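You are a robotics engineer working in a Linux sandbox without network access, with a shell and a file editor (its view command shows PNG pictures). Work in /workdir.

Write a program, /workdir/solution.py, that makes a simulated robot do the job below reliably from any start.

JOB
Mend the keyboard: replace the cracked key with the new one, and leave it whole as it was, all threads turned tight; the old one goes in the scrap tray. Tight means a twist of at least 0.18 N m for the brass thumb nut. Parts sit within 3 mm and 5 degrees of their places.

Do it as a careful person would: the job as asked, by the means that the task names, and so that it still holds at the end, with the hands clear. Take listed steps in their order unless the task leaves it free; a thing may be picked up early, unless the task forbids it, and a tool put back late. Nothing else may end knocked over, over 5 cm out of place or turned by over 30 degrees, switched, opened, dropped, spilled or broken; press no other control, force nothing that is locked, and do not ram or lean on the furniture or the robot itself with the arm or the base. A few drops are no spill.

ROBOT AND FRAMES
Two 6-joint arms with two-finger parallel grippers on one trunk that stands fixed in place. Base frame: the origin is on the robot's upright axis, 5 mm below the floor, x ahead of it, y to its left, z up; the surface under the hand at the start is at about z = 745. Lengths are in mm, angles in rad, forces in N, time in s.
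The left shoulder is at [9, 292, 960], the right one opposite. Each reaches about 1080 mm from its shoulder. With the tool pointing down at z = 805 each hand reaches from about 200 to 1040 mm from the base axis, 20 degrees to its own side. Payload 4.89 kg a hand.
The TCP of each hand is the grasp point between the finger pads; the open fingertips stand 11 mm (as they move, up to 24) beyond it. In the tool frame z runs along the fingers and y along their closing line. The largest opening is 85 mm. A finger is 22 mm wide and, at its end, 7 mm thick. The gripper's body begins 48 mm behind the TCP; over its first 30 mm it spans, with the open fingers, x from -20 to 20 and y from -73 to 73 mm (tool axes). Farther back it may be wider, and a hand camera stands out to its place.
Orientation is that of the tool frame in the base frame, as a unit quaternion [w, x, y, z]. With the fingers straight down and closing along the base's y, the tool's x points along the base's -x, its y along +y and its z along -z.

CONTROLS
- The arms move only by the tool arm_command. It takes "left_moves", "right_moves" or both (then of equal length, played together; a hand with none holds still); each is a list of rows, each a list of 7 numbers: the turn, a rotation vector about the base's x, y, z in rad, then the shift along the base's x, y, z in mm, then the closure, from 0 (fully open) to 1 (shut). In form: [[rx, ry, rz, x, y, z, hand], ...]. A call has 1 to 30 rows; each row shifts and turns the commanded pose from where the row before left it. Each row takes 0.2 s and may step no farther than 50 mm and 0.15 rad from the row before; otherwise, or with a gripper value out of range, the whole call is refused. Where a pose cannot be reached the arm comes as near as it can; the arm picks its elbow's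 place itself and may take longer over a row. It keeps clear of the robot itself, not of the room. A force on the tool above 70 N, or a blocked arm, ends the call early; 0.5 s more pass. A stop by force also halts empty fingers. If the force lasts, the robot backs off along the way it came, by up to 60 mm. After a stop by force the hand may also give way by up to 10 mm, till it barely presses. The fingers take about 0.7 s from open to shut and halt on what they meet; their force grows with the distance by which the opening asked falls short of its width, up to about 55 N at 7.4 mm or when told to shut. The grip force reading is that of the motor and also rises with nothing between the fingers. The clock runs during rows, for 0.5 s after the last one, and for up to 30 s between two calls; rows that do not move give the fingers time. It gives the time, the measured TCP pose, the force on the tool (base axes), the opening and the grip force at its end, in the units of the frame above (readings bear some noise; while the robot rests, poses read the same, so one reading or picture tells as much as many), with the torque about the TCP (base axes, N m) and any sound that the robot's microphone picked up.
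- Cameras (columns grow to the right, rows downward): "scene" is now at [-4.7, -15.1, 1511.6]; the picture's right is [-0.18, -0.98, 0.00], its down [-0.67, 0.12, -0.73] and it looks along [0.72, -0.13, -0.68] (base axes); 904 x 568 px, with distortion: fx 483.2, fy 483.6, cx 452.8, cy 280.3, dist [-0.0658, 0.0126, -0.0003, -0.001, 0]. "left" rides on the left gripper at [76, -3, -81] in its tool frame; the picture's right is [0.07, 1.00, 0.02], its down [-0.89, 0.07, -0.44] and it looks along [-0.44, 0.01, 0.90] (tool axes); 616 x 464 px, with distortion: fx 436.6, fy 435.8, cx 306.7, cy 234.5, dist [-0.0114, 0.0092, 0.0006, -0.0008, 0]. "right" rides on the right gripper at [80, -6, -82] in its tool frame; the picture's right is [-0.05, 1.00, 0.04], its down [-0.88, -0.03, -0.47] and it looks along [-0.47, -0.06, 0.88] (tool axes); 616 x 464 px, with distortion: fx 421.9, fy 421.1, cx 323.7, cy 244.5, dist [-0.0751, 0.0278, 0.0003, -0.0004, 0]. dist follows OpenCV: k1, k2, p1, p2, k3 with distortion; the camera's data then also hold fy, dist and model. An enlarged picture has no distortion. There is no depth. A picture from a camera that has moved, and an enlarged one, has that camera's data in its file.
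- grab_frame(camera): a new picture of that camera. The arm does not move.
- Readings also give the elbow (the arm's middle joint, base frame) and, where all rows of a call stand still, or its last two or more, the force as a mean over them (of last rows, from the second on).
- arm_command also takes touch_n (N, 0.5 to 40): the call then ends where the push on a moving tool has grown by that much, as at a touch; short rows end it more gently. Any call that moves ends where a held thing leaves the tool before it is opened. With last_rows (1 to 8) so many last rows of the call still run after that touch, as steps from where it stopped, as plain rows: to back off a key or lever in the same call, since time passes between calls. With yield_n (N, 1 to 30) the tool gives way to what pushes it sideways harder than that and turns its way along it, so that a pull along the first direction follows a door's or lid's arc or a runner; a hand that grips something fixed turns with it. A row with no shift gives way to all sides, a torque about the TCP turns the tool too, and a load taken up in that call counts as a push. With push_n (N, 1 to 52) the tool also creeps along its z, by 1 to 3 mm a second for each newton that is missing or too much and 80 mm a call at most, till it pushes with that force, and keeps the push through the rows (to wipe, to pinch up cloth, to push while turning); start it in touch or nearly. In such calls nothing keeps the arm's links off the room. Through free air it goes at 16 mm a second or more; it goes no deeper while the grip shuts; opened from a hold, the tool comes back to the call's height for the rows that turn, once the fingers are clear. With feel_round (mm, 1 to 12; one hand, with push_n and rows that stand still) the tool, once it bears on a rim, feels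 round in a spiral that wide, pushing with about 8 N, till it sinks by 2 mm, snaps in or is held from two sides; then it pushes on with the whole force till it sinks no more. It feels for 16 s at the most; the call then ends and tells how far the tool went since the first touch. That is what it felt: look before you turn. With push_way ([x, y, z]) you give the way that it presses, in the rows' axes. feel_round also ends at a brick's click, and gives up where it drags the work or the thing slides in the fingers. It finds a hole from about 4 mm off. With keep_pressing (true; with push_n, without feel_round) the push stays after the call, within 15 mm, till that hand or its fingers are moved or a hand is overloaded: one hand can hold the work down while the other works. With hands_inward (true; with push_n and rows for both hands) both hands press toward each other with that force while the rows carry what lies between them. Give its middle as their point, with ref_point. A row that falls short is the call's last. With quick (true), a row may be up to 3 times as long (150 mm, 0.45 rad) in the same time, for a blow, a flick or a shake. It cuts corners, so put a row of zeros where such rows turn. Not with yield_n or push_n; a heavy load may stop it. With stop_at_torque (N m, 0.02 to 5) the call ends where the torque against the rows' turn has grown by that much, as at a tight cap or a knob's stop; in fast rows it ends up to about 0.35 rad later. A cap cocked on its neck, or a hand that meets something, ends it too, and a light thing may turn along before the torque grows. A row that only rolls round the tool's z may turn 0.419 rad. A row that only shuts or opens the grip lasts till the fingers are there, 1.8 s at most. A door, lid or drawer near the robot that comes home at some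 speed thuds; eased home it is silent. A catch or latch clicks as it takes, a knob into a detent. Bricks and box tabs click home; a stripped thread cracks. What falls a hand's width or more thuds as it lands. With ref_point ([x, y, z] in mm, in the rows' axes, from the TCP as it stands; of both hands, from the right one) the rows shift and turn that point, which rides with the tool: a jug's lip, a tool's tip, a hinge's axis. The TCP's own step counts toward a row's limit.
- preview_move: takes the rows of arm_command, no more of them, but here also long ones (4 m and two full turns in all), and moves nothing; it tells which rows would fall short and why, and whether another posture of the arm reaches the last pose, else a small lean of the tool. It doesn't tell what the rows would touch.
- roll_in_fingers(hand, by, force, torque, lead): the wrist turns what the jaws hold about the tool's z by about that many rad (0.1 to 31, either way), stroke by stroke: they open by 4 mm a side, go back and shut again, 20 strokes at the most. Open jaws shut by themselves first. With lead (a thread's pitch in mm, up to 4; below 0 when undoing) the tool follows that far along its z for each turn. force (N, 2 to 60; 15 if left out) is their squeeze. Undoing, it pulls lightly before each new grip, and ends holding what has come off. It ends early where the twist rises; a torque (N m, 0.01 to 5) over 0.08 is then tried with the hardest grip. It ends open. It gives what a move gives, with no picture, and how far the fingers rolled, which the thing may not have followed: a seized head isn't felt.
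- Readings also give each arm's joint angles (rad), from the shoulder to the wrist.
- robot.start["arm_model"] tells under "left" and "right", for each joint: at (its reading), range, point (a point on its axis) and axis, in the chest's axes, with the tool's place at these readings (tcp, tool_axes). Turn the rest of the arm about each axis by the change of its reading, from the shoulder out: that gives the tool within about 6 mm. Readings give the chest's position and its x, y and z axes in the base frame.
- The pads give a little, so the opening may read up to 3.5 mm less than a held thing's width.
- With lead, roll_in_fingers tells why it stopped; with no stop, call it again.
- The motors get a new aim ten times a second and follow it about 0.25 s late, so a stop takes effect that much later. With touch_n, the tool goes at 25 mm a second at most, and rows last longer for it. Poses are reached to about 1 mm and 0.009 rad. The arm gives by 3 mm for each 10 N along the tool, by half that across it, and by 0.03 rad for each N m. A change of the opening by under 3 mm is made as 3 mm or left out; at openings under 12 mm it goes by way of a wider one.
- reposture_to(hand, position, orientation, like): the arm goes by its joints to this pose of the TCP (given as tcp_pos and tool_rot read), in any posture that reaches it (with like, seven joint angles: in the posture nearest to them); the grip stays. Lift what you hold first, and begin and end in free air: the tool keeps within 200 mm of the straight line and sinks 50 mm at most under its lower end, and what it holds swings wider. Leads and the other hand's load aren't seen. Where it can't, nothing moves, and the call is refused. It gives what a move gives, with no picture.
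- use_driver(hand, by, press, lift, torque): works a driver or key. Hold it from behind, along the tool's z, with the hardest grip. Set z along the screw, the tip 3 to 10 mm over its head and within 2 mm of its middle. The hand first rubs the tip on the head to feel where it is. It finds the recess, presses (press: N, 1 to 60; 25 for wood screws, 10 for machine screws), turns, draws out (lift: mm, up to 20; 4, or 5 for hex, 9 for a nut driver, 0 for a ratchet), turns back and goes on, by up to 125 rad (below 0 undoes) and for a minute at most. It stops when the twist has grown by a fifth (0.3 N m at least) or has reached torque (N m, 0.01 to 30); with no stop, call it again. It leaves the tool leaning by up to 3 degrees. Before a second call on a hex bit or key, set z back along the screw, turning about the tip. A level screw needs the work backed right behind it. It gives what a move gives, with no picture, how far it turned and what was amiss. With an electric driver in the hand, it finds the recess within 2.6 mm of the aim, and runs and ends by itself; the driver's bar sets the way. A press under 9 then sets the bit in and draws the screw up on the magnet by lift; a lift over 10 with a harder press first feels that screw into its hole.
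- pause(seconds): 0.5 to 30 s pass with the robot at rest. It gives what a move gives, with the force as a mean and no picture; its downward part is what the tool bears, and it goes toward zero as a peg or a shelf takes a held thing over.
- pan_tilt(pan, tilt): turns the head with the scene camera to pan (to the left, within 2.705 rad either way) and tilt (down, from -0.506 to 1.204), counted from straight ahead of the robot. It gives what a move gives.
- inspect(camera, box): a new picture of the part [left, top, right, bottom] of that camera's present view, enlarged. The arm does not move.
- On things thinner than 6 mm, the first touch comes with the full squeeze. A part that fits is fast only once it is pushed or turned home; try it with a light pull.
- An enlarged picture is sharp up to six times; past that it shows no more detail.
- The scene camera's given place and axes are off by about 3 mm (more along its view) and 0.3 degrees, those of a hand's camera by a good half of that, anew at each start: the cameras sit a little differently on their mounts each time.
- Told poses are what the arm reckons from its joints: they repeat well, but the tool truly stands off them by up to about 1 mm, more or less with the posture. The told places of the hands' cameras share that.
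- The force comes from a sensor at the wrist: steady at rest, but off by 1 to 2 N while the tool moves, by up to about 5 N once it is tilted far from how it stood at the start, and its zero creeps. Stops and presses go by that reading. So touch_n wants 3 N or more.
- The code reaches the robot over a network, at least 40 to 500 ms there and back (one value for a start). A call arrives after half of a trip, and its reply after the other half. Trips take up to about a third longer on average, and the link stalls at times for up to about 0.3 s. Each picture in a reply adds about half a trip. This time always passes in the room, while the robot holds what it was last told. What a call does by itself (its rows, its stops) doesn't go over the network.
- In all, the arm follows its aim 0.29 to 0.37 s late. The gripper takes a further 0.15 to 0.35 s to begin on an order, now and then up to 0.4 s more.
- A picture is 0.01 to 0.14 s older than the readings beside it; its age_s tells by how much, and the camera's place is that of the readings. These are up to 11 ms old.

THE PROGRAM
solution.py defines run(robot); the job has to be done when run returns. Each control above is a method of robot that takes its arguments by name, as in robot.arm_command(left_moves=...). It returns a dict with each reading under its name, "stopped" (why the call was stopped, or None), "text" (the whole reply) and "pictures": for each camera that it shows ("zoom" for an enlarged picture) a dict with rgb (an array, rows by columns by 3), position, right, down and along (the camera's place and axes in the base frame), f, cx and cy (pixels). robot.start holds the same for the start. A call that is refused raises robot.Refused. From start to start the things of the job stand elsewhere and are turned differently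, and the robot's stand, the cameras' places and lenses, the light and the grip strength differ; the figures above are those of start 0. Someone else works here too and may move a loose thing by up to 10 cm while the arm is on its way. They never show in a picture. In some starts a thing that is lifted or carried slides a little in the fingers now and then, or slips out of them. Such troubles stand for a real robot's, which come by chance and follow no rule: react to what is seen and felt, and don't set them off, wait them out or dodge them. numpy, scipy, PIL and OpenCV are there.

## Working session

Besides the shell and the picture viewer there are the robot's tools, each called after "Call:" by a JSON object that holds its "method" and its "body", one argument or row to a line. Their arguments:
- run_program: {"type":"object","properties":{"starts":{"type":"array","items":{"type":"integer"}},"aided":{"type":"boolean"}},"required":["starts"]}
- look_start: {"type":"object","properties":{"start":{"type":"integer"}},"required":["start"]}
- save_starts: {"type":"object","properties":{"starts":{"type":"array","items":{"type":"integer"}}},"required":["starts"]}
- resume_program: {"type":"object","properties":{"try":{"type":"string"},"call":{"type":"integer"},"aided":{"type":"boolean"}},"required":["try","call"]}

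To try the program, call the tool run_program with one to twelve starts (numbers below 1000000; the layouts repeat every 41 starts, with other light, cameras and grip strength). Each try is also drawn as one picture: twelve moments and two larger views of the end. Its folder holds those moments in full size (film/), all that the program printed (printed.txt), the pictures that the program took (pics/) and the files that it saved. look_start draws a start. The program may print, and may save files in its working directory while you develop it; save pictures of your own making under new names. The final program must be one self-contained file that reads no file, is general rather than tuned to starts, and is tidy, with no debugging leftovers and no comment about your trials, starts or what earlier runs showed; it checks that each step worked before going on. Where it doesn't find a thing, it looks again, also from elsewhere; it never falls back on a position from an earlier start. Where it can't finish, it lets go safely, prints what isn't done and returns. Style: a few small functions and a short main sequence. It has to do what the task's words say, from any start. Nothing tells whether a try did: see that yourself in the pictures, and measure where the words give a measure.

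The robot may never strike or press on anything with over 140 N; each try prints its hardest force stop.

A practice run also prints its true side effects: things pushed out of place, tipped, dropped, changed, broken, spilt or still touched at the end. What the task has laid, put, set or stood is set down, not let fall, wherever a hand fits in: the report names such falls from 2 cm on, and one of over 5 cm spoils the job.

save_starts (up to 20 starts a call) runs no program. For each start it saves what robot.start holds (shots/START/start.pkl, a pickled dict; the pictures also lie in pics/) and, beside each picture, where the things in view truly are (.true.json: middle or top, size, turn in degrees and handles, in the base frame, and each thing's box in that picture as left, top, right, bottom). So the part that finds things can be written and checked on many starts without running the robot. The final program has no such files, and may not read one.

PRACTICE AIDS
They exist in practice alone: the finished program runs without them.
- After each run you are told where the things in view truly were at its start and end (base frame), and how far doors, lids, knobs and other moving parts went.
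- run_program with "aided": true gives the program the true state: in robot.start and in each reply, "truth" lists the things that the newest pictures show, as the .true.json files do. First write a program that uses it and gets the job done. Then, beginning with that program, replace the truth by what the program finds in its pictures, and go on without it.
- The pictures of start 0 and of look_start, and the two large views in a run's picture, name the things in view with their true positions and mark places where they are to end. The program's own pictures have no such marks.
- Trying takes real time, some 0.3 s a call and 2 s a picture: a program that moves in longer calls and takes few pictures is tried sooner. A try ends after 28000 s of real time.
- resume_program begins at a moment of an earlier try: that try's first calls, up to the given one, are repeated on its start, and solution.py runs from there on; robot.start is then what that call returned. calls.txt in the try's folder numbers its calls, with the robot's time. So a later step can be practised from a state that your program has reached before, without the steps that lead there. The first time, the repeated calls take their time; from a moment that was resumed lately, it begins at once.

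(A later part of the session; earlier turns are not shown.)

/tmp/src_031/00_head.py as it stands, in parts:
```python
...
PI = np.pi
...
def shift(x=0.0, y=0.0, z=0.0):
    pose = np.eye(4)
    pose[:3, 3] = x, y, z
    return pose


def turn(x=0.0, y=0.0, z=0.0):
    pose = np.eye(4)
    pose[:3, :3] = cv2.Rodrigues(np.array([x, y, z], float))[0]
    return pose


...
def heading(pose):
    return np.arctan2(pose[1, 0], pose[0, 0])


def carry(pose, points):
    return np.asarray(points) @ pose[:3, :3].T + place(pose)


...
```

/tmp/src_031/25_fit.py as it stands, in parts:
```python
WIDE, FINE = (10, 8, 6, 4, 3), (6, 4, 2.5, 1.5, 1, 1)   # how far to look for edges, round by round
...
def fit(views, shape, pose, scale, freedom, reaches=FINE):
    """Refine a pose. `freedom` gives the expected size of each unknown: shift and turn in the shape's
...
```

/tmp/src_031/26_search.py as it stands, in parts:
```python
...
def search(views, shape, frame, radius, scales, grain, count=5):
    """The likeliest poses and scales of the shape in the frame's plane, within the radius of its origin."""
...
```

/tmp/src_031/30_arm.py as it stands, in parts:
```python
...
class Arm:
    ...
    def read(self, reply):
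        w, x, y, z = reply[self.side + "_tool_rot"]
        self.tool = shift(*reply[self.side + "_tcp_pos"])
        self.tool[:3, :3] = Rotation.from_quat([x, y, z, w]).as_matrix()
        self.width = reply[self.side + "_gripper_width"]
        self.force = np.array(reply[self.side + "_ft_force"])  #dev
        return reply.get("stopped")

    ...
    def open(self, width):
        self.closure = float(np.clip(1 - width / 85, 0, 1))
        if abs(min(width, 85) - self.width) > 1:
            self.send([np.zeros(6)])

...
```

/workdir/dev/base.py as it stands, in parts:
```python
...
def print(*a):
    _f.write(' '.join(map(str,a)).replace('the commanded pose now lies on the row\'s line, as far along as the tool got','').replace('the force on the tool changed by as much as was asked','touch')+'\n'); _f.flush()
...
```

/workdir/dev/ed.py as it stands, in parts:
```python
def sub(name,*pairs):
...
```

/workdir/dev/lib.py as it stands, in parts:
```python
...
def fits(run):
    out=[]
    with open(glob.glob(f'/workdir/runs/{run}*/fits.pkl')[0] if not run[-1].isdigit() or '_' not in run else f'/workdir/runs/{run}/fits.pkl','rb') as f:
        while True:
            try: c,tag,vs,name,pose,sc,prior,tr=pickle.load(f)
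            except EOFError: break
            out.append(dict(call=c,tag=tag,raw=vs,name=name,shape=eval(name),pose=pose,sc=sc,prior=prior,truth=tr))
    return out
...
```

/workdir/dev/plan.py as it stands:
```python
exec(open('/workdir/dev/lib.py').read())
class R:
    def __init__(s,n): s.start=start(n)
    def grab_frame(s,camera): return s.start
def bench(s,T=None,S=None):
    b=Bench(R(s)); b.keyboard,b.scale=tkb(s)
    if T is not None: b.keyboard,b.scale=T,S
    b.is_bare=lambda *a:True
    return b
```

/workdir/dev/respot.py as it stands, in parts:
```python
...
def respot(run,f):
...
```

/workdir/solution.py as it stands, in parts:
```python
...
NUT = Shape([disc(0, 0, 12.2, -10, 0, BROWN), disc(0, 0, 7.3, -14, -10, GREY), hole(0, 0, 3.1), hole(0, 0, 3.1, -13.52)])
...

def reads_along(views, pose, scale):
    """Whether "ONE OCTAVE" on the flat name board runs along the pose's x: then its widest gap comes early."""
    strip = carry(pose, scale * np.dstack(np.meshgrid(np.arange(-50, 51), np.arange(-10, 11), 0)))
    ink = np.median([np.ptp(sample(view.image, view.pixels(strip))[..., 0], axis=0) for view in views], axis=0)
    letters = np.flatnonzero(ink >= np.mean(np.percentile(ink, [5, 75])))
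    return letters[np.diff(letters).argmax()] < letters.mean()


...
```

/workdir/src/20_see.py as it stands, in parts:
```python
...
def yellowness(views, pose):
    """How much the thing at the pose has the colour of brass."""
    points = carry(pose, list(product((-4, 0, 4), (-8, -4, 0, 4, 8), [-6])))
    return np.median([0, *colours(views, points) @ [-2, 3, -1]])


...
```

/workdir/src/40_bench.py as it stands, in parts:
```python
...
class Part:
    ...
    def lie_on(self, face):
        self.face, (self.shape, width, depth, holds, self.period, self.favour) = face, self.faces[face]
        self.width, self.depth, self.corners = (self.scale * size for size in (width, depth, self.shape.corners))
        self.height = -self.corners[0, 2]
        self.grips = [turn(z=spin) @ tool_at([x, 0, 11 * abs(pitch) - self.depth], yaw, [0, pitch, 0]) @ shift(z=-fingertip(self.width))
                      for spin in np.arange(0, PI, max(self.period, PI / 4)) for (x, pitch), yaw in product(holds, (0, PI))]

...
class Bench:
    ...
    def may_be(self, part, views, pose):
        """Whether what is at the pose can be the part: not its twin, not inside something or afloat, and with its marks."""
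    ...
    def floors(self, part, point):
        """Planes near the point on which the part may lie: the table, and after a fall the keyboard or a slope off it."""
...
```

```bash
cd /workdir && sed -n 420,780p solution.py
```

```text
    lean = unit(axis) * np.arccos(np.clip(-tool[2, 2], -1, 1))
    return lean, heading(turn(*-lean) @ tool @ DOWN)


def tool_at(point, yaw, lean=(0, 0, 0)):
    return shift(*point) @ turn(*lean) @ turn(z=yaw) @ DOWN


class Arm:
    """One arm with its gripper and its camera."""

    def __init__(self, robot, side):
        self.robot, self.side = robot, side
        self.base = np.add(robot.start["chest position"], robot.start["arm_model"][side]["point"][0])
        self.rest = tool_at(self.base + [370, 50 * np.sign(self.base[1]), 240], 0)
        self.read(robot.start)
        self.closure, self.load = 0.0, None
        self.camera = Camera(robot, side, self)

    def read(self, reply):
        w, x, y, z = reply[self.side + "_tool_rot"]
        self.tool = shift(*reply[self.side + "_tcp_pos"])
        self.tool[:3, :3] = Rotation.from_quat([x, y, z, w]).as_matrix()
        self.width = reply[self.side + "_gripper_width"]
        return reply.get("stopped")

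    def send(self, steps, **options):
        """Play the steps and come to rest; tell why they were stopped, if they were."""
        rows = [[*map(float, step), self.closure] for step in (*steps, *np.zeros((2, 6)))]
        for first in range(0, len(rows), 30):
            stopped = self.read(self.robot.arm_command(**{self.side + "_moves": rows[first:first + 30]}, **options))
            if self.load and ("left the tool" in str(stopped) or self.width < self.load.width - 5):
                part, self.load = self.load, None
                part.pose, part.known = self.tool @ part.hold, False
                raise Trouble(f"the {part.name} slipped out of the fingers")
            if stopped:
                return stopped
        return None

    def open(self, width):
        self.closure = float(np.clip(1 - width / 85, 0, 1))
        if abs(min(width, 85) - self.width) > 1:
            self.send([np.zeros(6)])

    def bearing(self, tool):
        """The direction in which the arm points from its base to hold the tool so."""
        wrist = carry(tool, [0, 0, -242]) - self.base
        return np.arctan2(wrist[1], wrist[0]) + np.sign(self.base[1]) * np.arcsin(134 / max(norm(wrist[:2]), 134))

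    def roll(self, tool):
        return wrap(lean_and_yaw(tool)[1] - self.bearing(tool))

    def links(self, tool):
        """Centres of 45 mm balls that cover the arm's underside; None if out of reach or at the other hand."""
        ahead = turn(z=self.bearing(tool))[:3, 0]
        inward = np.cross(ahead, UP) * np.sign(self.base[1])
        hand = carry(tool, [0, 0, -242])
        knee = hand - 100 * unit(np.cross(tool[:3, 2], np.cross(UP, ahead)))
        wrist = knee - 134 * inward
        span = wrist - self.base
        if not 250 < norm(span) < 803 or abs(self.roll(tool)) > 2.75 or norm(hand - place(self.rest) * [1, -1, 1]) < 190:
            return None
        along = (425 ** 2 - 392 ** 2 + span @ span) / (2 * norm(span))
        raised = np.cross(unit(span), np.cross(UP, ahead))
        elbow = self.base + along * unit(span) + np.sqrt(425 ** 2 - along ** 2) * raised - 15 * UP
        bones = [(self.base + 138 * inward - 15 * UP, elbow + 138 * inward), (elbow, wrist),
                 (wrist, knee), (knee, hand), (hand, carry(tool, [0, 0, -20])), (hand, carry(tool, [75, 0, -95]))]
        return np.vstack([np.linspace(a, b, 9) for a, b in bones])

    def path(self, a, b, stride=40):
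        """Poses from a to b on a straight line, turning the way round that the wrist allows."""
        leans = lean_and_yaw(a)[0], lean_and_yaw(b)[0]
        yaws = self.bearing(a) + self.roll(a), self.bearing(b) + self.roll(b)
        angle = abs(yaws[1] - yaws[0]) + norm(leans[1] - leans[0])
        count = 2 + int(max(norm(place(b) - place(a)) / stride, angle / 0.14))
        return [tool_at(*state) for state in
                zip(np.linspace(place(a), place(b), count), np.linspace(*yaws, count), np.linspace(*leans, count))]

    def follow(self, poses, **options):
        return self.send(map(step_between, poses, poses[1:]), **options)

    def move(self, goal, stride=40, **options):
        return self.follow(self.path(self.tool, goal, stride), **options)

    def settle(self, goal):
        """Go to a nearby pose as exactly as the arm can."""
        for _ in range(3):
            if np.all(abs(step_between(self.tool, goal)) < [0.006] * 3 + [0.6] * 3):
                return
            if self.move(goal, stride=15):
                break
        if norm(place(goal) - place(self.tool)) > 3:
            raise Trouble(f"the {self.side} arm did not get where it was sent")

    def lower(self, goal, gently, force=4):
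        """Go down to the goal, the last stretch slowly, or till a touch. Returns the height left."""
        above = shift(z=min(gently, self.tool[2, 3] - goal[2, 3])) @ goal
        self.follow(self.path(self.tool, above, 5) + self.path(above, goal, 1.5)[1:], touch_n=force)
        return self.tool[2, 3] - goal[2, 3]

    def wiggle(self, radius):
        """Press lightly and feel round in a spiral, so that a held part finds its pins."""
        phase = np.linspace(0, 1, 31)
        swing = np.minimum(phase / 0.85, (1 - phase) / 0.15)
        around = radius * swing * np.exp(6j * PI * phase)
        twist = 0.005 * radius * swing * np.sin(10 * PI * phase)
        self.send(np.diff(np.c_[0 * phase, 0 * phase, twist, around.real, around.imag, 0 * phase], axis=0),
                  push_n=3, push_way=[0, 0, -1])

    def twist(self, way, torque):
        """Turn a nut on (1) or off (-1) till something stops it; tell what."""
        for _ in range(6):
            reply = self.robot.roll_in_fingers(hand=self.side, by=31 * way, force=15, torque=torque, lead=way)
            if self.read(reply):
                return reply["stopped"]
        return "it turns without end"


# ---------------------------------------------------------------- the bench

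class Part:
    """A loose thing: where it is, where it belongs, which face it lies on and the ways to hold it."""

    def __init__(self, name, faces, scale, seat=np.eye(4), entry=0, spare=False):
        self.name, self.faces, self.scale, self.spare = name, faces, scale, spare
        self.kind, self.seat, self.entry = faces[0].shape, scaled(seat, scale), scale * entry
        self.turns = [turn(z=yaw) for yaw in np.arange(0, 2 * PI, PI / 2 if self.kind is NUT else PI)]
        self.pose, self.known, self.hold = None, False, None
        self.screwed, self.tight = self.kind is NUT, self.kind is not NUT
        self.lie_on(0)

    def lie_on(self, face):
        self.face, (self.shape, width, depth, holds, self.period, self.favour) = face, self.faces[face]
        self.width, self.depth, self.corners = (self.scale * size for size in (width, depth, self.shape.corners))
        self.height = -self.corners[0, 2]
        self.grips = [turn(z=spin) @ tool_at([x, 0, 11 * abs(pitch) - self.depth], yaw, [0, pitch, 0]) @ shift(z=-fingertip(self.width))
                      for spin in np.arange(0, PI, max(self.period, PI / 4)) for (x, pitch), yaw in product(holds, (0, PI))]

    def next_face(self):
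        """The face that comes next on the way to upright, and its frame in that of the present one."""
        face = self.face - 1 if self.kind is NUT else 0
        return face, scaled(self.shape.roll @ inv(self.faces[face].shape.roll), self.scale)

    def turned_like(self, pose, model):
        """Of the poses that look like this one, that which is turned most like the model."""
        change = 0 if model is None else wrap(heading(model) - heading(pose))
        return pose @ turn(z=self.period * round(change / self.period))

    def gap(self, pose, frame, corners):
        """Seen from above, how far the part's middle line would be from the box with these corners in that frame."""
        points = carry(inv(frame) @ pose, np.linspace(self.corners[0], self.corners[-1], 15) * [1, 0, 0])
        return np.maximum(corners[0] - points, points - corners[-1])[:, :2].max(1).min()


class Bench:
    """The keyboard, its parts and the arms that work on them."""

    def __init__(self, robot):
        self.robot, self.arms, self.parts = robot, [Arm(robot, side) for side in ("left", "right")], []
        self.scene = self.overview = self.keyboard = self.seen = self.scale = None
        self.blocked = []

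    def add(self, name, faces, **details):
        part = Part(name, faces, self.scale, **details)
        if not part.spare:
            part.pose, part.known = self.keyboard @ part.seat, True
        self.parts.append(part)
        return part

    def at(self, x, y, z):
        return self.keyboard @ shift(*self.scale * np.array([x, y, z]))

    # -- getting to know the bench

    def find_keyboard(self):
        """Look for the keyboard with the scene camera, turning the head if need be."""
        for arm in self.arms:
            arm.move(shift(z=arm.rest[2, 3] - arm.tool[2, 3]) @ arm.tool)
            arm.move(arm.rest)
        for pan in None, 0, 0.5, -0.5:
            if pan is not None:
                self.robot.pan_tilt(pan=pan, tilt=0.85)
            self.scene = Camera(self.robot, "scene")
            self.overview = self.scene.look()
            guesses = search([self.overview], KEYBOARD, shift(680, 0, 745 - TABLE_LEVEL), 400, np.arange(0.92, 1.13, 0.04), 4)
            pose, scale, quality = best_fit([self.overview], KEYBOARD, guesses, [5, 5, 0, 0, 0, 0.05, 0.05], WIDE)
            if quality > 0.4:
                self.keyboard, self.scale = pose, scale
                return
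        raise Trouble("the keyboard was not found")

    def keyboard_in(self, view):
        """Where the keyboard seems to be in one view."""
        guesses = search([view], KEYBOARD, self.keyboard, 30, [self.scale], 2, 3)
        return best_fit([view], KEYBOARD, guesses, [3, 3, 5, 0, 0, 0.02])[0]

    def calibrate_hand(self, arm, scale_freedom):
        """Find how the hand's camera truly sits by viewing the keyboard. Returns the keyboard's pose and scale."""
        point, freedom = place(self.at(0, -70, 0)), [9, 9, 9, 0, 0, 0.05, scale_freedom]
        views = self.survey(arm, point, [(-2.4, 360, 0), (0.8, 360, 0)])
        poses = [self.keyboard_in(view) for view in views]
        if not poses:
            raise Trouble("the keyboard is out of reach")
        offset = (place(poses[-1]) - place(poses[0])) / 2
        correction, sight = shift(*offset @ views[0].eye[:3, :3]), place(poses[0]) - place(views[0].eye)
        views += self.survey(arm, point, [(2.4, 170, 0), (0, 230, -0.45), (0, 230, 0.45), (-0.8, 170, 0)])
        for view in views:
            view.eye = view.eye @ correction
        guesses = [(shift(*offset + k * sight) @ poses[0], (1 + k) * self.scale) for k in {-scale_freedom, 0, scale_freedom}]
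        pose, scale, _ = best_fit(views, KEYBOARD, guesses, freedom, (4, 3, 2))
        pose, scale, quality = fit(views, KEYBOARD, pose, scale, freedom + [1] * 3 + [0.001] * 3, np.geomspace(4, 1, 10))
        arm.camera.error = inv(camera_pose(views[0].picture)) @ views[0].eye
        if quality < 0.3:
            raise Trouble("the keyboard was not recognised")
        return pose, scale

    def calibrate(self):
        """Measure the keyboard, and make the three cameras agree on it."""
        near, far = self.arms_by_distance(place(self.keyboard))
        self.keyboard, self.scale = self.calibrate_hand(near, 0.025)
        self.calibrate_hand(far, 0)
        self.rest()
        view = self.scene.look(carry(self.keyboard, KEYBOARD.corners))
        view.eye = shift(*place(self.keyboard) - place(self.keyboard_in(view))) @ view.eye
        fit([view], KEYBOARD, self.keyboard, self.scale, [0] * 7 + [1, 1, 1.5] + [0.001] * 3)
        self.scene.error = inv(camera_pose(view.picture)) @ view.eye
        return True

    # -- moving about

    def clearance(self, arm, tool, load=None):
        """How far the arm and its load stay from the leaflet stand behind the keyboard; below 0 if out of reach."""
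        links = arm.links(tool)
        if links is None:
            return -np.inf
        points = links if load is None else np.vstack([links, carry(tool, load)])
        x, y, z = carry(inv(self.at(0, 0, TABLE_LEVEL)), points).T
        gaps = np.max([abs(x) - 340, z - 290, 100 + 0.43 * z - 0.9 * y, y - 390], axis=0)
        return np.min(gaps - 45 * (np.arange(len(points)) < len(links)))

    def hover(self, tool, load=None):
        """The tool's pose raised so that its load, or the fingers, pass over the keyboard."""
        lowest = tool[2, 3] - 42 if load is None else carry(tool, load)[:, 2].min()
        return shift(z=max(self.at(0, 0, 32)[2, 3] - lowest, 0)) @ tool

    def travel(self, arm, goal):
        """Go to the goal, over the leaflet stand where it is in the way, with the other arm at rest."""
        if goal is not arm.rest:
            self.rest(but=arm)
        load = arm.load and carry(arm.load.hold, arm.load.corners)
        line = arm.path(self.hover(arm.tool, load), goal)
        lifts = [next((z for z in range(0, 300, 20) if self.clearance(arm, shift(z=z) @ pose, load) > 0), 0) for pose in line]
        stops = [arm.tool] + [shift(z=z) @ pose for z, pose in zip(maximum_filter1d(lifts, 3), line)] + [goal]
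        legs = [arm.path(a, b, 20 if arm.load else 40)[1:] for a, b in zip(stops, stops[1:]) if not np.allclose(a, b)]
        stopped = arm.follow(sum(legs, [arm.tool]))
        if stopped or norm(place(arm.tool) - place(goal)) > 15:
            raise Trouble(f"the {arm.side} arm's way was blocked")

    def rest(self, but=None):
        for arm in self.arms:
            if arm is not but and norm(place(arm.tool) - place(arm.rest)) > 20:
                self.travel(arm, arm.rest)

    def others(self, part):
        return [other for other in self.parts if other is not part and other.known]

    def is_free(self, part, points, margin):
        """Whether the points keep the margin from the keyboard and the other parts."""
        things = [(BODY, self.keyboard)] + [(other.shape, other.pose) for other in self.others(part) if other.kind is not TRAY]
        return not any(shape.touches(carry(inv(pose), points) / self.scale, margin) for shape, pose in things)

    def effort(self, arm, part, grip, pose):
        """How awkward it is for the arm to hold the part at the pose; infinite if it can't."""
        tool, load = pose @ grip, carry(inv(grip), part.corners)
        room = min(self.clearance(arm, tool), self.clearance(arm, shift(z=25) @ self.hover(tool, load)))
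        lean, offset, home = norm(lean_and_yaw(tool)[0]), norm(grip[:2, 3]), self.is_home(part, pose)
        if room < -35 or lean > 1 or (home and part.kind is NUT and offset > 1):
            return np.inf
        hand = carry(tool, np.vstack([fingers(round(part.width + 8)).points, WRIST])) + 2 * UP
        short = next((z for z in (0, part.depth - 4) if home or self.is_free(part, hand + z * UP, 2)), np.inf)
        return (max(20 - room, 0) + max(-20 * room, 0) + 50 * lean + 8 * short
                + 25 * offset / part.corners.max() + 0.02 * norm(place(tool) - arm.base) + abs(arm.roll(tool)))

    def stance(self, arm, part, grip):
        """The part's pose once it is gripped: level, but a key close to the keyboard tipped away from it."""
        tips = (0, -0.2, 0.2, -0.4, 0.4) if part.kind is KEY and not self.is_home(part, part.pose) else (0,)
        middle, roll = shift(z=-part.depth / 2), 0 if part.face else np.arcsin(part.pose[2, 1])
        return min((part.pose @ middle @ turn(x=tip - roll) @ inv(middle) for tip in tips),
                   key=lambda pose: self.effort(arm, part, grip, pose))

    def plan(self, part, goals, arms, start=None):
        """The least effort of taking the part to one of the goals, and the arm, grip and goal for it."""
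        ways = [(np.inf, None)]
        for arm, grip in product(arms, part.grips):
            pose = self.stance(arm, part, grip) if start is None else start
            first = self.effort(arm, part, grip, pose)
            if first < np.inf:
                ways += [(first + self.effort(arm, part, grip, goal) + 3 * abs(arm.roll(pose @ grip) - arm.roll(goal @ grip)),
                          (arm, grip, goal)) for goal in goals]
        return min(ways, key=lambda way: way[0])

    # -- looking

    def survey(self, arm, point, stations):
        """Views of the point from the stations (roll of the wrist, distance, sideways lean) that the arm reaches."""
        views, bearing = [], arm.bearing(tool_at(point, 0))
        for roll, distance, sideways in stations:
            tools = [tool_at(point, bearing + roll, carry(turn(z=bearing), [sideways, -outward, 0]))
                     @ shift(0.35 * distance - 78, 0, 81 - 0.94 * distance) for outward in np.arange(0, 0.8, 0.1)]
            tool = next((tool for tool in tools if self.clearance(arm, tool) > 0), None)
            if tool is not None:
                self.travel(arm, tool)
                arm.open(85)
                views.append(arm.camera.look())
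        return views

    def arms_by_distance(self, point):
        return sorted(self.arms, key=lambda arm: norm(arm.base - point))

    def close_views(self, part, point):
        """Views of the point from several sides, by the nearest hand that can take them."""
        for arm in self.arms_by_distance(point):
            views = self.survey(arm, point, [(roll, 220 + 0.6 * part.corners.max(), 0) for roll in (-1.9, 0, 1.9)])
            if len(views) > 1:
                return views
        return []

    def may_be(self, part, views, pose):
        """Whether what is at the pose can be the part: not its twin, not inside something or afloat, and with its marks."""
        middle, points = carry(pose, [part.corners.mean(0)]), carry(pose, self.scale * part.shape.points)
        x, y, z = carry(inv(self.keyboard), middle[0]) / self.scale
        home, over = self.is_home(part, pose), abs(x) < 110 and -225 < y < 75
        if over and z < (-22 if home else -10) or not (home or self.is_free(part, middle, 0)):
            return False
        if any(twin.kind is part.kind and part.gap(pose, twin.pose, twin.corners) < 0 for twin in self.others(part)):
            return False
        if part.kind is NUT and not home:
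            return self.is_free(part, points, -3) and (z < -30 or not self.is_free(part, points - 10 * UP, 0))
        if over and self.is_free(part, points, 12):
            return False
        if part.kind is BOARD and part.face:
            return reads_along(views, pose, self.scale) == (part.face == 1)
        return part.shape is not KEY or has_ivory(views, pose, self.scale) == part.spare

    def floors(self, part, point):
        """Planes near the point on which the part may lie: the table, and after a fall the keyboard or a slope off it."""
        x, y, _ = carry(inv(self.keyboard), point) / self.scale
        fell = part.pose is not None and abs(x) < 240
        levels = [TABLE_LEVEL + 3, -30, -12, 0, 14] if fell else [TABLE_LEVEL + 3]
        slopes = np.copysign([0.3, 0.45], x) if fell and part.kind is not NUT else []
        return ([self.at(x, y, z) for z in levels]
                + [self.at(np.copysign(113, x), y, -6) @ turn(y=slope) @ shift(np.copysign(50, x)) for slope in slopes])

    def sightings(self, part, views, point, radius, face):
        """Likely places near the point for the part on this face: quality, face and pose.
        A seated rail or key hides some of its edges, which the quality allows for."""
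        part.lie_on(face)
        guesses = [] if part.pose is None or face else [self.keyboard @ part.seat]
        for floor in self.floors(part, point):
            top = floor @ shift(z=part.height)
            poses = [part.turned_like(pose, part.pose) for pose, _ in search(views, part.shape, top, radius, [self.scale], 2.5, 40)]
```

```bash
cd /workdir && sed -n 780,1090p solution.py
```

```text
            poses = [part.turned_like(pose, part.pose) for pose, _ in search(views, part.shape, top, radius, [self.scale], 2.5, 40)]
            poses = [pose for pose in poses if self.may_be(part, views, pose)]
            if part.kind is NUT:
                poses[2:] = sorted(poses[2:], key=lambda pose: -yellowness(views, pose))
            guesses += poses[:4] + [pose @ turn(z=PI) for pose in poses[:4] if part.period > PI]
            guesses += [] if part.pose is None else [top @ turn(z=heading(part.pose) - heading(top))]
        freedom = [5, 5, 7, 0.1, 0.1, 0.05] if len(views) > 1 else [5, 5, 2, 0, 0, 0.05]
        fits = [fit(views, part.shape, guess, self.scale, freedom, WIDE + FINE[2:]) for guess in guesses]
        return [(quality * (1.5 if part.shape in (RAIL, KEY) and self.is_home(part, pose) else part.favour), face, pose)
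                for pose, _, quality in fits if self.may_be(part, views, pose)]

    def spot(self, part, views, point, radius):
        """The best of the sightings on any face."""
        found = [one for face in range(len(part.faces)) if views for one in self.sightings(part, views, point, radius, face)]
        return max(found, key=lambda one: one[0], default=(0, 0, None))

    def whereabouts(self, part):
        """Points near which to look for the part: where it last was, where the scene camera spots it, then all round."""
        if part.pose is not None:
            yield np.r_[place(part.pose)[:2], self.at(0, 0, -20)[2, 3]]
        self.rest()
        sides = [place(self.at(x, -50, TABLE_LEVEL)) for x in (300, -300)]
        views = [self.scene.look(side + 330 * np.array([[1, 0, 0], [0, 1, 0], [-1, 0, 0], [0, -1, 0]])) for side in sides]
        found = [self.spot(part, [view], side, 200) for view, side in zip(views, sides)]
        yield from (place(pose) for quality, _, pose in sorted(found, key=lambda one: -one[0]) if quality > 0.2)
        yield from (place(self.at(x, y, -20)) for x, y in product((200, 400, 0, -200, -400), (-10, -180)))

    def locate(self, part):
        """Find the part, on the table or on the keyboard, unless its place is known."""
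        if part.known:
            return
        for point in self.whereabouts(part):
            quality, face, pose = self.spot(part, self.close_views(part, point), point, 125)
            if 0.27 < quality <= 0.35:
                quality, face, pose = self.spot(part, self.close_views(part, place(pose)), place(pose), 40)
            if quality > 0.35:
                part.lie_on(face)
                part.pose, part.known = part.turned_like(pose, self.keyboard if part.period == ROUND else pose), True
                return
        raise Trouble(f"the {part.name} was not found")

    def look(self, arm, part):
        """Views of the part by the hand's camera and by the scene camera, both tied to the keyboard."""
        hand, scene = arm.camera.look(), self.scene.look(carry(part.pose, part.corners), arm)
        self.seen = fit([hand], BODY, self.keyboard, self.scale, [1, 1, 0.5, 0, 0, 0.003], FINE[1:])[0]
        fit([scene], BODY, self.seen, self.scale, [0] * 7 + [1.5, 1.5], FINE[1:])
        return [hand, scene]

    def confirm(self, views, part, freedom, slips=((0, 0, 0),)):
        """Correct the part's pose by both views, or else by the hand's alone; it counts as lost if it isn't there."""
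        for chosen in views, views[:1]:
            pose, _, quality = best_fit(chosen, part.shape, [(part.pose @ shift(*slip), self.scale) for slip in slips], freedom)
            part.known = quality > 0.27
            if part.known:
                part.pose = pose
                return
        raise Trouble(f"the {part.name} is not where it was")

    def is_bare(self, part, spot):
        """Whether the table showed one even colour round the spot where the part would lie."""
        foot = np.dstack(np.meshgrid(np.linspace(-1, 1, 30) * (part.corners.max() + 10), np.arange(-20, 21, 5), 0))
        patch = sample(self.overview.image, self.overview.pixels(carry(spot, foot)))
        return np.percentile(norm(patch - np.median(patch, axis=(0, 1)), axis=2), 95) < 0.45

    def parking(self, part, tilt=np.eye(4)):
        """Poses for the part on free places of the table beside the keyboard; the nearest are kept for the nuts."""
        columns = (-180, -210) if part.kind is NUT else np.arange(-240, -400, -50) - abs(part.shape.corners).max()
        spots = [self.at(x, y, TABLE_LEVEL) for y, x in product(range(-175, 25, 28), columns)]
        spots = [spot for spot in spots if all(part.gap(spot, other.pose, other.corners) > 36 for other in self.others(part))]
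        spots = [spot for spot in spots if all(part.gap(spot, *box) > 20 for box in self.blocked)]
        spots = [spot for spot in spots if self.is_bare(part, spot)] or spots
        return [spot @ about @ shift(z=-carry(tilt, part.corners)[:, 2].min()) @ tilt for spot, about in product(spots, part.turns)]

    # -- handling

    def is_home(self, part, pose):
        return norm(place(inv(self.keyboard @ part.seat) @ pose)[:2]) < 5

    def opening(self, part):
        """How wide to open for the part: a key's neighbours leave the fingers little room."""
        return part.width + (max(15.3 * self.scale - 12, 3.2) if part.shape is KEY and self.is_home(part, part.pose) else 8)

    def take(self, arm, part, grip):
        """Grip the part, unscrew it if need be, and lift it."""
        self.travel(arm, self.hover(self.stance(arm, part, grip) @ grip))
        arm.open(self.opening(part))
        self.confirm(self.look(arm, part), part, [3, 3, 0.7, 0, 0, 0.02], {(0, 0, 0), (0, 0, 5 * part.screwed)})
        tool = self.stance(arm, part, grip) @ grip
        arm.settle(self.hover(tool))
        if arm.lower(tool, gently=8, force=5) > part.depth - 3:
            part.known = False
            raise Trouble(f"the fingers met something over the {part.name}")
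        part.hold = inv(shift(z=arm.tool[2, 3] - tool[2, 3]) @ grip)
        if part.screwed:
            part.tight = False
            arm.twist(-1, torque=0.6)
        arm.open(0)
        if abs(arm.width - part.width) > 4:
            part.known = False
            raise Trouble(f"the fingers missed the {part.name}")
        if part.screwed:
            arm.move(shift(z=3) @ arm.tool, stride=0.4)
        arm.load, part.screwed = part, False
        if arm.move(self.hover(arm.tool, carry(part.hold, part.corners)), stride=5, touch_n=15):
            arm.load, part.screwed = None, part.shape is NUT
            raise Trouble(f"the {part.name} is stuck")

    def carry_over(self, arm, goal):
        part = arm.load
        self.travel(arm, self.hover(goal @ inv(part.hold), carry(part.hold, part.corners)))
        part.pose = arm.tool @ part.hold

    def release(self, arm, part):
        """Let go, draw back, and see where the part has come to lie."""
        arm.load = None
        arm.open(self.opening(part))
        arm.move(self.hover(arm.tool), stride=12)
        self.confirm(self.look(arm, part), part, [3, 3, 2, 0.02, 0.02, 0.02])

    def lay(self, arm, goal):
        """Set the held part down; a place where that fails is not tried again."""
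        part = arm.load
        self.blocked.append((goal, part.corners))
        self.carry_over(arm, goal)
        if arm.lower(shift(z=-10) @ goal @ inv(part.hold), gently=25) > 28:
            raise Trouble(f"something is in the way of the {part.name}")
        self.blocked.pop()
        part.pose = goal
        self.release(arm, part)

    def insert(self, arm, goal):
        """Bring the held part down over its pins, stud or slots."""
        part = arm.load
        slack = 10.5 * self.scale if part.shape is NUT else 7
        for _ in range(3):
            self.carry_over(arm, goal)
            self.confirm(self.look(arm, part), part, [2, 0.7, 3, 0.003, 0.05, 0.005], [*product((0, -4, 4), [0], (0, -4))])
            part.hold = inv(arm.tool) @ part.pose
            tool = self.seen @ inv(self.keyboard) @ goal @ inv(part.hold)
            arm.settle(self.hover(tool, carry(part.hold, part.corners)))
            for radius in 0, 1.5, 2, 2.5:
                if radius and part.shape is NUT:
                    arm.send(np.zeros((5, 6)), push_n=5, feel_round=3)
                elif radius:
                    arm.wiggle(radius)
                if arm.lower(shift(z=tool[2, 3] - 4 - arm.tool[2, 3]) @ arm.tool, part.entry + 8, 6 if radius else 4) < 4 + slack:
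                    part.pose = goal
                    return
        raise Trouble(f"the {part.name} does not go into its place")

    def screw_on(self, arm, nut):
        """Grip the nut anew, deep and true to its stud, and turn it tight."""
        arm.load, nut.screwed = None, True
        arm.open(self.opening(nut))
        point = place(self.seen @ nut.seat) + (6 - nut.depth + fingertip(nut.width)) * UP
        arm.settle(tool_at(point, lean_and_yaw(arm.tool)[1]))
        nut.tight = "rose" in arm.twist(1, torque=0.3)

    def mount(self, arm, goal):
        part = arm.load
        self.insert(arm, goal)
        if part.shape is NUT:
            self.screw_on(arm, part)
        self.release(arm, part)

    def let_go(self):
        """Lay down what the hands hold and lift them clear."""
        for arm in self.arms:
            if arm.load:
                part = arm.load
                self.lay(arm, min(self.stopovers(part), key=lambda spot: self.effort(arm, part, inv(part.hold), spot)))
            elif self.parts and self.hover(arm.tool)[2, 3] > arm.tool[2, 3] + 5:
                arm.open(arm.width + 5 * (arm.closure == 1))
                arm.move(self.hover(arm.tool), stride=12)

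    def withdraw(self):
        """Move the hands clear; a part that can't be laid in a free place is set down where it is."""
        with suppress(Trouble):
            self.let_go()
        for arm in self.arms:
            with suppress(Trouble):
                if arm.load:
                    arm.lower(shift(z=-400) @ arm.tool, gently=0)
                    self.release(arm, arm.load)
        with suppress(Trouble):
            self.rest()

    def stopovers(self, part):
        """Places to lay the part down on its way; a long one can also stand across the keyboard's cheeks."""
        across = [self.at(x, 45, -6) @ shift(z=part.height) for x in {KEY: [-35, 35], BOARD: [0], RAIL: [0]}.get(part.shape, [])]
        return self.parking(part) + [spot @ about for spot, about in product(across, part.turns)]

    def bring(self, part, goals, finish, arms=None):
        """Take the part to one of the goals, by way of a stopover if no one grip serves for both ends."""
        ways = [(*self.plan(part, goals, arms or self.arms), finish)]
        for stop in self.stopovers(part) if ways[0][0] > 140 else []:
            effort, way = self.plan(part, [stop], self.arms)
            ways.append((effort + self.plan(part, goals, arms or self.arms, stop)[0], way, self.lay))
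        _, way, finish = min(ways, key=lambda way: way[0])
        if not way:
            raise Trouble(f"the {part.name} or its place is out of reach")
        arm, grip, goal = way
        self.take(arm, part, grip)
        finish(arm, goal)

    def swing_over(self, nut):
        """Turn a fallen nut a quarter towards upright by swinging the hand."""
        def lay_turned(arm, goal):
            nut.hold = nut.hold @ frame
            nut.lie_on(face)
            self.lay(arm, goal @ frame)

        face, frame = nut.next_face()
        self.bring(nut, self.parking(nut, inv(frame))[::5], lay_turned)

    def hand_over(self, part):
        """Right a fallen key or board: one hand holds it up, and the other takes it by its top."""
        def pass_on(_, goal):
            self.carry_over(giver, goal)
            part.pose, part.hold = part.pose @ frame, part.hold @ frame
            part.lie_on(face)
            grip = min(part.grips, key=lambda grip: self.effort(taker, part, grip, part.pose))
            taker.open(part.width + 20)
            taker.move(part.pose @ grip @ shift(z=-100))
            taker.move(part.pose @ grip, stride=5, touch_n=5)
            taker.open(0)
            if abs(taker.width - part.width) > 4:
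                taker.open(part.width + 20)
                raise Trouble(f"the {taker.side} hand missed the {part.name}")
            giver.load, taker.load, part.hold = None, part, inv(grip)
            giver.open(giver.width + 12)
            giver.move(giver.tool @ shift(z=-100), stride=12)

        face, frame = part.next_face()
        giver, taker = self.arms_by_distance(place(part.pose))
        meeting = shift(480, 0, self.at(0, 0, 260)[2, 3]) @ turn(z=0.6) @ turn(x=np.sign(giver.base[1]) * PI / 4)
        goals = [meeting @ about @ inv(frame) for about in part.turns]
        self.bring(part, [goal for goal in goals if goal[2, 2] > 0], pass_on, [giver])

    # -- the steps of the job: each tells whether it is done, and works towards that if it isn't

    def take_off(self, part):
        done = part.gap(part.pose, self.keyboard, self.scale * BODY.corners) > 0
        return done or self.bring(part, self.parking(part), self.lay)

    def put_on(self, part):
        if part.face:
            return self.swing_over(part) if part.kind is NUT else self.hand_over(part)
        miss = step_between(np.eye(4), inv(self.seen @ part.seat) @ part.pose)
        done = np.all(abs(miss) < [0.08, 0.04, PI if part.shape is NUT else 0.04, 2.5, 2.5, 3.5]) and part.tight
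        turns = part.turns if part.shape is NUT else [np.eye(4)]
        return done or self.bring(part, [self.keyboard @ part.seat @ about for about in turns], self.mount)

    def scrap(self, part, tray):
        def lay_in_tray(arm, goal):
            inside = inv(tray.pose) @ goal
            self.carry_over(arm, goal)
            self.confirm(self.look(arm, tray), tray, [3, 3, 0.5, 0, 0, 0.02])
            self.lay(arm, tray.pose @ inside)
            self.confirm(self.look(arm, tray), tray, [3, 3, 0.5, 0, 0, 0.02])

        corners = carry(inv(tray.pose) @ part.pose, part.corners)
        done = np.all(abs(corners[:, :2]) < tray.corners[-1, :2]) and corners[:, 2].mean() < 0
        return done or self.bring(part, [tray.pose @ about @ shift(10 * self.scale, y, part.height - 22 * self.scale)
                                         for about, y in product(part.turns, (-8, 8))], lay_in_tray)


# ---------------------------------------------------------------- the job

def persist(bench, step, *parts):
    """Work at a step till it is done; after a mishap, free the hands and look for its parts again."""
    reason = "it does not stay in its place"
    for _ in range(12):
        try:
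            bench.let_go()
            for part in parts:
                bench.locate(part)
            if step(*parts):
                return
        except Trouble as trouble:
            reason = trouble
    raise Trouble(reason)


def repair_steps(bench):
    """The steps of the repair in their order, each with its parts."""
    board = bench.add("name board", BOARD_FACES, seat=BOARD_SEAT, entry=22)
    nuts = [bench.add("thumb nut", NUT_FACES, seat=seat, entry=14) for seat in NUT_SEATS]
    rail = bench.add("stop rail", RAIL_FACES, seat=RAIL_SEAT, entry=26)
    old = bench.add("cracked key", OLD_KEY_FACES, seat=KEY_SEAT)
    new = bench.add("new key", NEW_KEY_FACES, seat=KEY_SEAT, entry=26, spare=True)
    tray = bench.add("scrap tray", TRAY_FACES, spare=True)
    return [*((bench.take_off, part) for part in (board, *nuts, rail)),
            (bench.scrap, old, tray),
            *((bench.put_on, part) for part in (new, rail, *nuts, board))]


def run(robot):
    bench, steps = Bench(robot), []
    try:
        bench.find_keyboard()
        persist(bench, bench.calibrate)
        steps = repair_steps(bench)
        while steps:
            persist(bench, *steps[0])
            del steps[0]
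        print("The keyboard is mended.")
    except (Trouble, robot.Refused) as trouble:
        left = [f"{step.__name__.replace('_', ' ')} the {part.name}" for step, part, *_ in steps]
        print(f"Stopped: {trouble}. Not done:", ", ".join(left) or "the whole repair")
    bench.withdraw()
```

```bash
cd /workdir && cat dev/respot.py && cat dev/ed.py && cat build.sh && diff -r /tmp/src_031 src | head -120
```

```text
# respot.py run[:call] ... : run Bench.spot again on saved close views
exec(open('/workdir/dev/plan.py').read())
def respot(run,f):
    s=int(run.split('start')[1]); b=bench(s); F=fits(run) if not isinstance(f['prior'],dict) else None
    pr=f['prior']
    if F:
        b.keyboard=[x for x in F if x['tag']=='cal'][0]['pose']; b.scale=f['sc']; repair_steps(b)
        for p in b.parts: p.known=False
        part=b.parts[dict(NUT=2,BOARD=0,RAIL=3,KEY=5,TRAY=6)[f['name']]]; point=pr
    else:
        b.keyboard,b.scale=pr['kb'],f['sc']; repair_steps(b); point=pr['point']; part=b.parts[pr['index']]
        for p,(n,face,pose,known) in zip(b.parts,pr['parts']): p.lie_on(face); p.pose,p.known=pose,known
    return b,part,views(f),point
def spotted(b,part,vs,found,point):
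    if not found: return print('nothing')
    q,face,pose=max(found,key=lambda f:f[0]); part.lie_on(face)
    print(part.name,'face',face,place(inv(b.keyboard)@pose).round(),'%.2f |'%heading(inv(b.keyboard)@pose),' '.join('%.2f'%max([0]+[f[0] for f in found if f[1]==k]) for k in range(len(part.faces))),error(part,pose),flush=True)
    IMS.extend(draw(v,[(part.shape,pose,b.scale)]) for v in vs)
IMS=[]
if __name__=='__main__':
  for a in sys.argv[1:]:
    run,*call=a.split(':')
    for f in fits(run):
        if f['tag']=='spot' and len(f['raw'])>1 and (f['call']==int(call[0]) if call else f['name']!='TRAY'):
            b,part,vs,point=respot(run,f); _S['truth']=f['truth']; print(run,f['call'],end=' ')
            b.spot(part,vs,point,125)
  grid(IMS[:12],3,size=(520,390))
def sub(name,*pairs):
    import glob
    p=glob.glob(f'/workdir/src/{name}*')[0]; s=open(p).read()
    for a,b in zip(pairs[::2],pairs[1::2]):
        if isinstance(a,tuple):
            i=s.index(a[0]); j=s.index(a[1],i+1) if a[1] else len(s); s=s[:i]+b+s[j:]
        else:
            assert s.count(a)==1,(s.count(a),a); s=s.replace(a,b)
    open(p,'w').write(s)
#!/bin/bash
cd /workdir
if [ "$1" = final ]; then cat src/*.py | grep -v '#dev$' > solution.py; else cat src/*.py dev/spy.py $1 > solution.py; fi
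python3 -c "import solution" && wc -l solution.py
diff -r /tmp/src_031/10_shapes.py src/10_shapes.py
95c95
< # their holds (x and pitch), the turn after which it looks the same, and an allowance for faint edges.
---
> # their holds (x and pitch), the turn after which it looks the same, and the weight of a match with it.
100c100
< BY_WALL = [(x, 0) for x in (0, -5, 5)]
---
> BY_WALL = [(0, 0), (-4, -0.2), (4, 0.2)]
107c107
< NUT_FACES = [Face(NUT, 24, 12, BY_WALL, ROUND),
---
> NUT_FACES = [Face(NUT, 24, 12, BY_WALL, ROUND, favour=0.85),
109c109
<              Face(rolled(NUT, 5, 5, y=PI), 24, 9, BY_WALL + [(-5, PI / 4)], ROUND, favour=1.2)]
---
>              Face(rolled(NUT, 5, 5, y=PI), 24, 9, BY_WALL + [(-5, PI / 4)], ROUND)]
diff -r /tmp/src_031/20_see.py src/20_see.py
37a38,41
> def colours(views, points):
>     return np.vstack([sample(view.image, view.pixels(points)[None])[0, view.shows(points)] for view in views])
> 
> 
40,43c44,47
<     def blueness(x0, x1):
<         points = carry(pose, scale * np.linspace([x0, 0, -12], [x1, 0, -12], 20))
<         colours = np.vstack([sample(view.image, view.pixels(points)[None])[0, view.shows(points)] for view in views])
<         return np.median(colours[:, 2] - colours[:, 0]) if len(colours) else np.nan
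---
>     front, tail = (colours(views, carry(pose, scale * np.linspace([x0, 0, -12], [x1, 0, -12], 20))) @ [-1, 0, 1]
>                    for x0, x1 in ((-155, -40), (20, 135)))
>     return min(len(front), len(tail)) > 0 and np.median(front) - np.median(tail) > 0.18
> 
45c49,52
<     return blueness(-155, -40) - blueness(20, 135) > 0.18
---
> def yellowness(views, pose):
>     """How much the thing at the pose has the colour of brass."""
>     points = carry(pose, list(product((-4, 0, 4), (-8, -4, 0, 4, 8), [-6])))
>     return np.median([0, *colours(views, points) @ [-2, 3, -1]])
diff -r /tmp/src_031/40_bench.py src/40_bench.py
164,165c164,165
<         lean, offset = norm(lean_and_yaw(tool)[0]), norm(grip[:2, 3])
<         if room < -35 or lean > 1 or (part.screwed and offset > 1):
---
>         lean, offset, home = norm(lean_and_yaw(tool)[0]), norm(grip[:2, 3]), self.is_home(part, pose)
>         if room < -35 or lean > 1 or (home and part.kind is NUT and offset > 1):
168c168
<         short = next((z for z in (0, part.depth - 4) if self.is_home(part, pose) or self.is_free(part, hand + z * UP, 2)), np.inf)
---
>         short = next((z for z in (0, part.depth - 4) if home or self.is_free(part, hand + z * UP, 2)), np.inf)
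250,251c250,253
<             poses = [pose for pose in poses if self.may_be(part, views, pose)][:4]
<             guesses += poses + [pose @ turn(z=PI) for pose in poses if part.period > PI]
---
>             poses = [pose for pose in poses if self.may_be(part, views, pose)]
>             if part.kind is NUT:
>                 poses[2:] = sorted(poses[2:], key=lambda pose: -yellowness(views, pose))
>             guesses += poses[:4] + [pose @ turn(z=PI) for pose in poses[:4] if part.period > PI]
313,314c315,316
<         colours = sample(self.overview.image, self.overview.pixels(carry(spot, foot)))
<         return np.percentile(norm(colours - np.median(colours, axis=(0, 1)), axis=2), 95) < 0.45
---
>         patch = sample(self.overview.image, self.overview.pixels(carry(spot, foot)))
>         return np.percentile(norm(patch - np.median(patch, axis=(0, 1)), axis=2), 95) < 0.45
```

```bash
cd /workdir && ./build.sh && cat dev/plan.py | head -60 && cat dev/spy.py | head -90 && grep -n '#dev' src/*.py
```

```text
1158 solution.py
exec(open('/workdir/dev/lib.py').read())
class R:
    def __init__(s,n): s.start=start(n)
    def grab_frame(s,camera): return s.start
def bench(s,T=None,S=None):
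    b=Bench(R(s)); b.keyboard,b.scale=tkb(s)
    if T is not None: b.keyboard,b.scale=T,S
    b.is_bare=lambda *a:True
    return b
# ---- development only
import pickle as _pk, time as _tm
np.set_printoptions(suppress=True, precision=1, linewidth=200)
_S = dict(t=0, truth={}, first={}, n=0, robot=None, seen={})
def log(*a):
    if _S['robot'] is None: return
    with open('log.txt', 'a') as f:
        f.write('%4d %5.0f ' % (_S.get('calls', 0), _S['t']) + ' '.join('%.3f' % x if isinstance(x, float) else str(x) for x in a) + '\n')
def mils(a, b):
    return step_between(a, b) * [1e3, 1e3, 1e3, 1, 1, 1]
def _note(d):
    _S['t'] = d.get('time', _S['t'])
    if d.get('truth') and d.get('pictures'):
        _S['truth'] = d['truth']
        for t in d['truth']: _S['first'].setdefault(t['name'], t)
    for k in d:
        if 'sound' in k and d[k]: log('   SOUND', d[k])
    if d.get('stopped') and 'as much as was asked' not in d['stopped'] and 'roll' not in str(d.keys()): log('   STOP', d['stopped'][:150])
def spy(robot):
    _S['robot'] = robot
    _note(robot.start)
    if 'left_tcp_pos' not in robot.start: robot.start.update({k: v for k, v in robot.pause(seconds=0.5).items() if k != 'pictures'})
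    for name in ('arm_command', 'inspect', 'roll_in_fingers', 'grab_frame', 'pan_tilt', 'pause', 'preview_move', 'reposture_to'):
        def wrapped(_f=getattr(robot, name), **kw):
            d = _f(**kw); _S['calls'] = _S.get('calls', 0) + 1; _note(d); return d
        setattr(robot, name, wrapped)
def error(part, pose, fresh=False):
    if not _S['truth'] or fresh: return ''
    c = carry(pose, part.corners.mean(0))
    ts = [t for t in _S['truth'] if part.name.split()[0] in t['name']]
    if not ts: return 'no truth'
    t = min(ts, key=lambda t: norm(c - t['centre']))
    return 'ERR %s tilt %s' % ((c - t['centre']) @ pose[:3, :3], t['tilt'])
def keep(tag, views, shape, pose, scale, prior=None):
    if _S['robot'] is None: return
    name = ([k for k, v in globals().items() if v is shape and k.isupper()] + [f'{k}[{i}].shape' for k, v in globals().items() if k.endswith('_FACES') for i, f in enumerate(v) if f.shape is shape])[0]
    _S['n'] += 1
    vs = [(dict(v.picture, rgb=cv2.imencode('.jpg', v.picture['rgb'], [1, 97])[1]), v.eye, v.tool, v.width) for v in views]
    with open('fits.pkl', 'ab') as f:
        _pk.dump((_S.get('calls', 0), tag, vs, name, pose, scale, prior, _S['truth']), f)
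def spotted(b, part, views, found, point):
    if not found: return log('spotted nothing', part.name)
    q, face, pose = max(found, key=lambda f: f[0]); part.lie_on(face)
    log('spotted', part.name, len(views), 'face', face, place(inv(b.keyboard) @ pose), heading(inv(b.keyboard) @ pose), ' '.join('%.2f' % max([0] + [f[0] for f in found if f[1] == k]) for k in range(len(part.faces))), error(part, pose))
    keep('spot', views, part.shape, pose, b.scale, dict(point=point, kb=b.keyboard, index=b.parts.index(part), parts=[(p.name, p.face, p.pose, p.known) for p in b.parts]))
def final():
    log('END cpu', _tm.process_time())
src/30_arm.py:30:        self.force = np.array(reply[self.side + "_ft_force"])  #dev
src/30_arm.py:105:        log('lower', round(self.tool[2, 3] - goal[2, 3], 1), self.force, self.width)  #dev
src/30_arm.py:121:            log('roll', reply['stopped'], reply[self.side + '_tcp_pos'], reply[self.side + '_gripper_width'], {k: v for k, v in reply.items() if 'roll' in k or 'sound' in k})  #dev
src/40_bench.py:69:            log('scene keyboard', place(pose), heading(pose), scale, quality)  #dev
src/40_bench.py:95:        log('calibrate', arm.side, len(views), place(pose), heading(pose), scale, quality, mils(np.eye(4), inv(camera_pose(views[0].picture)) @ views[0].eye))  #dev
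src/40_bench.py:96:        keep('cal', views, KEYBOARD, pose, scale)  #dev
src/40_bench.py:112:        log('scene error', mils(np.eye(4), self.scene.error))  #dev
src/40_bench.py:113:        keep('cal', [view], KEYBOARD, self.keyboard, self.scale)  #dev
src/40_bench.py:143:        log('travel', arm.side, place(goal), 'lift', max(lifts), 'miss', mils(goal, arm.tool), stopped)  #dev
src/40_bench.py:263:        spotted(self, part, views, found, point)  #dev
src/40_bench.py:296:        log('look', mils(np.eye(4), inv(self.keyboard @ part.seat) @ self.seen @ part.seat), place(inv(camera_pose(scene.picture) @ self.scene.error) @ scene.eye))  #dev
src/40_bench.py:297:        keep('seat', [hand, scene], BODY, self.seen, self.scale, self.keyboard)  #dev
src/40_bench.py:304:            log('confirm', len(chosen), part.name, round(quality, 2), 'moved', mils(np.eye(4), inv(part.pose) @ pose), error(part, pose))  #dev
src/40_bench.py:305:            keep('conf', chosen, part.shape, pose, self.scale, part.pose)  #dev
src/40_bench.py:351:        log('grip', part.name, arm.width, part.width)  #dev
src/40_bench.py:395:            log('aligned', mils(tool, arm.tool), error(part, arm.tool @ part.hold, True))  #dev
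src/40_bench.py:420:        log('mounted', part.name, mils(np.eye(4), inv(self.seen @ part.seat) @ part.pose))  #dev
src/40_bench.py:459:        log('== bring', part.name, arm.side, 'lean', lean_and_yaw(goal @ grip)[0], 'to', place(inv(self.keyboard) @ goal))  #dev
src/50_main.py:14:            log('!! TROUBLE', trouble)  #dev
src/50_main.py:33:    spy(robot)  #dev
src/50_main.py:47:    final()  #dev
```

```bash
cd /workdir && cat > /tmp/t1.py <<'E'
import sys
sys.argv=['x']
exec(open('/workdir/dev/respot.py').read().split("if __name__")[0])
run='031_start55'
for f in fits(run):
    if f['tag']=='spot' and f['call']==125:
        b,part,vs,point=respot(run,f)
        tr=[t for t in f['truth'] if 'thumb' in t['name']]
        print([(t['centre'],t['tilt']) for t in tr])
        part.lie_on(1)
        for floor in b.floors(part,point):
            top=floor@shift(z=part.height)
            poses=[p for p,_ in search(vs,part.shape,top,125,[b.scale],2.5,40)]
            for i,p in enumerate(poses):
                c=carry(p,part.corners.mean(0))
                d=min(norm(c-t['centre']) for t in tr)
                if d<15:
                    print(floor[2,3],i,c,d,heading(p),b.may_be(part,vs,p),yellowness(vs,p))
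                    for k in range(8):
                        po,_,q=fit(vs,part.shape,p@turn(z=k*PI/4),b.scale,[5,5,7,.1,.1,.05],WIDE+FINE[2:])
                        po2,_,q2=fit(vs,part.shape,p@turn(z=k*PI/4),b.scale,[5,5,7,.1,.1,.3],WIDE+FINE[2:])
                        print('   ',k,round(q,2),round(heading(po),2),b.may_be(part,vs,po),round(q2,2),round(heading(po2),2))
E
python3 /tmp/t1.py
```

```text
[([514.0, 376.0, 739.0], 0), ([608.0, 105.0, 792.0], 90)]
779.5247980269974 21 [609.05  99.69 791.64] 5.427474338254784 -2.8601115563761725 True 0.29943931102752686
    0 0.25 -2.93 True 0.27 -2.94
    1 0.2 -2.05 False 0.35 -1.62
    2 0.19 -1.3 False 0.22 -1.27
    3 0.13 -0.48 True 0.24 -0.03
    4 0.26 0.25 True 0.21 0.42
    5 0.17 1.08 False 0.22 1.18
    6 0.18 1.82 False 0.22 1.68
    7 0.12 2.69 False 0.26 2.99
779.5247980269974 27 [594.6  109.77 791.64] 14.228288393546986 -0.3769262491965863 True 0.0760800838470459
    0 0.12 -0.32 True 0.09 -0.4
    1 0.06 0.46 False 0.1 0.72
    2 0.2 1.26 False 0.18 1.48
    3 0.15 1.98 True 0.16 1.9
    4 0.19 2.8 True 0.15 2.92
    5 0.2 -2.75 True 0.09 -2.54
    6 0.18 -1.9 False 0.14 -1.84
    7 0.13 -1.19 True 0.14 -1.2
791.442498135077 33 [603.29 107.04 803.56] 12.648191486702721 -1.5769262491965863 False 0.17327284812927246
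    0 0.29 -1.54 False 0.13 -1.23
    1 0.09 -0.81 True 0.19 -1.16
    2 0.3 0.05 True 0.32 0.18
    3 0.12 0.75 True 0.23 0.37
    4 0.23 1.69 False 0.19 2.0
    5 0.18 2.29 True 0.15 2.49
    6 0.18 -3.11 True 0.21 -2.76
    7 0.12 -2.37 True 0.16 -2.3
```

```bash
cd /workdir && python3 - <<'E'
exec(open('dev/ed.py').read())
sub('20', ('def yellowness','def reads_along'),'')
sub('40', '''            poses = [pose for pose in poses if self.may_be(part, views, pose)]
            if part.kind is NUT:
                poses[2:] = sorted(poses[2:], key=lambda pose: -yellowness(views, pose))
            guesses += poses[:4] + [pose @ turn(z=PI) for pose in poses[:4] if part.period > PI]
''','''            poses = [pose for pose in poses if self.may_be(part, views, pose)][:4]
            guesses += poses + [pose @ turn(z=PI) for pose in poses if part.period > PI]
''','Right a fallen key or board:','Right a fallen key, rail or board:')
E
./build.sh final && cp -r src /tmp/src_032 && python3 -m pyflakes solution.py; grep -n 'open(\|print(' solution.py | grep -v '\.open('
```

```text
1082 solution.py
453:    def open(self, width):
1078:        print("The keyboard is mended.")
1081:        print(f"Stopped: {trouble}. Not done:", ", ".join(left) or "the whole repair")
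python3.13: No module named pyflakes
```

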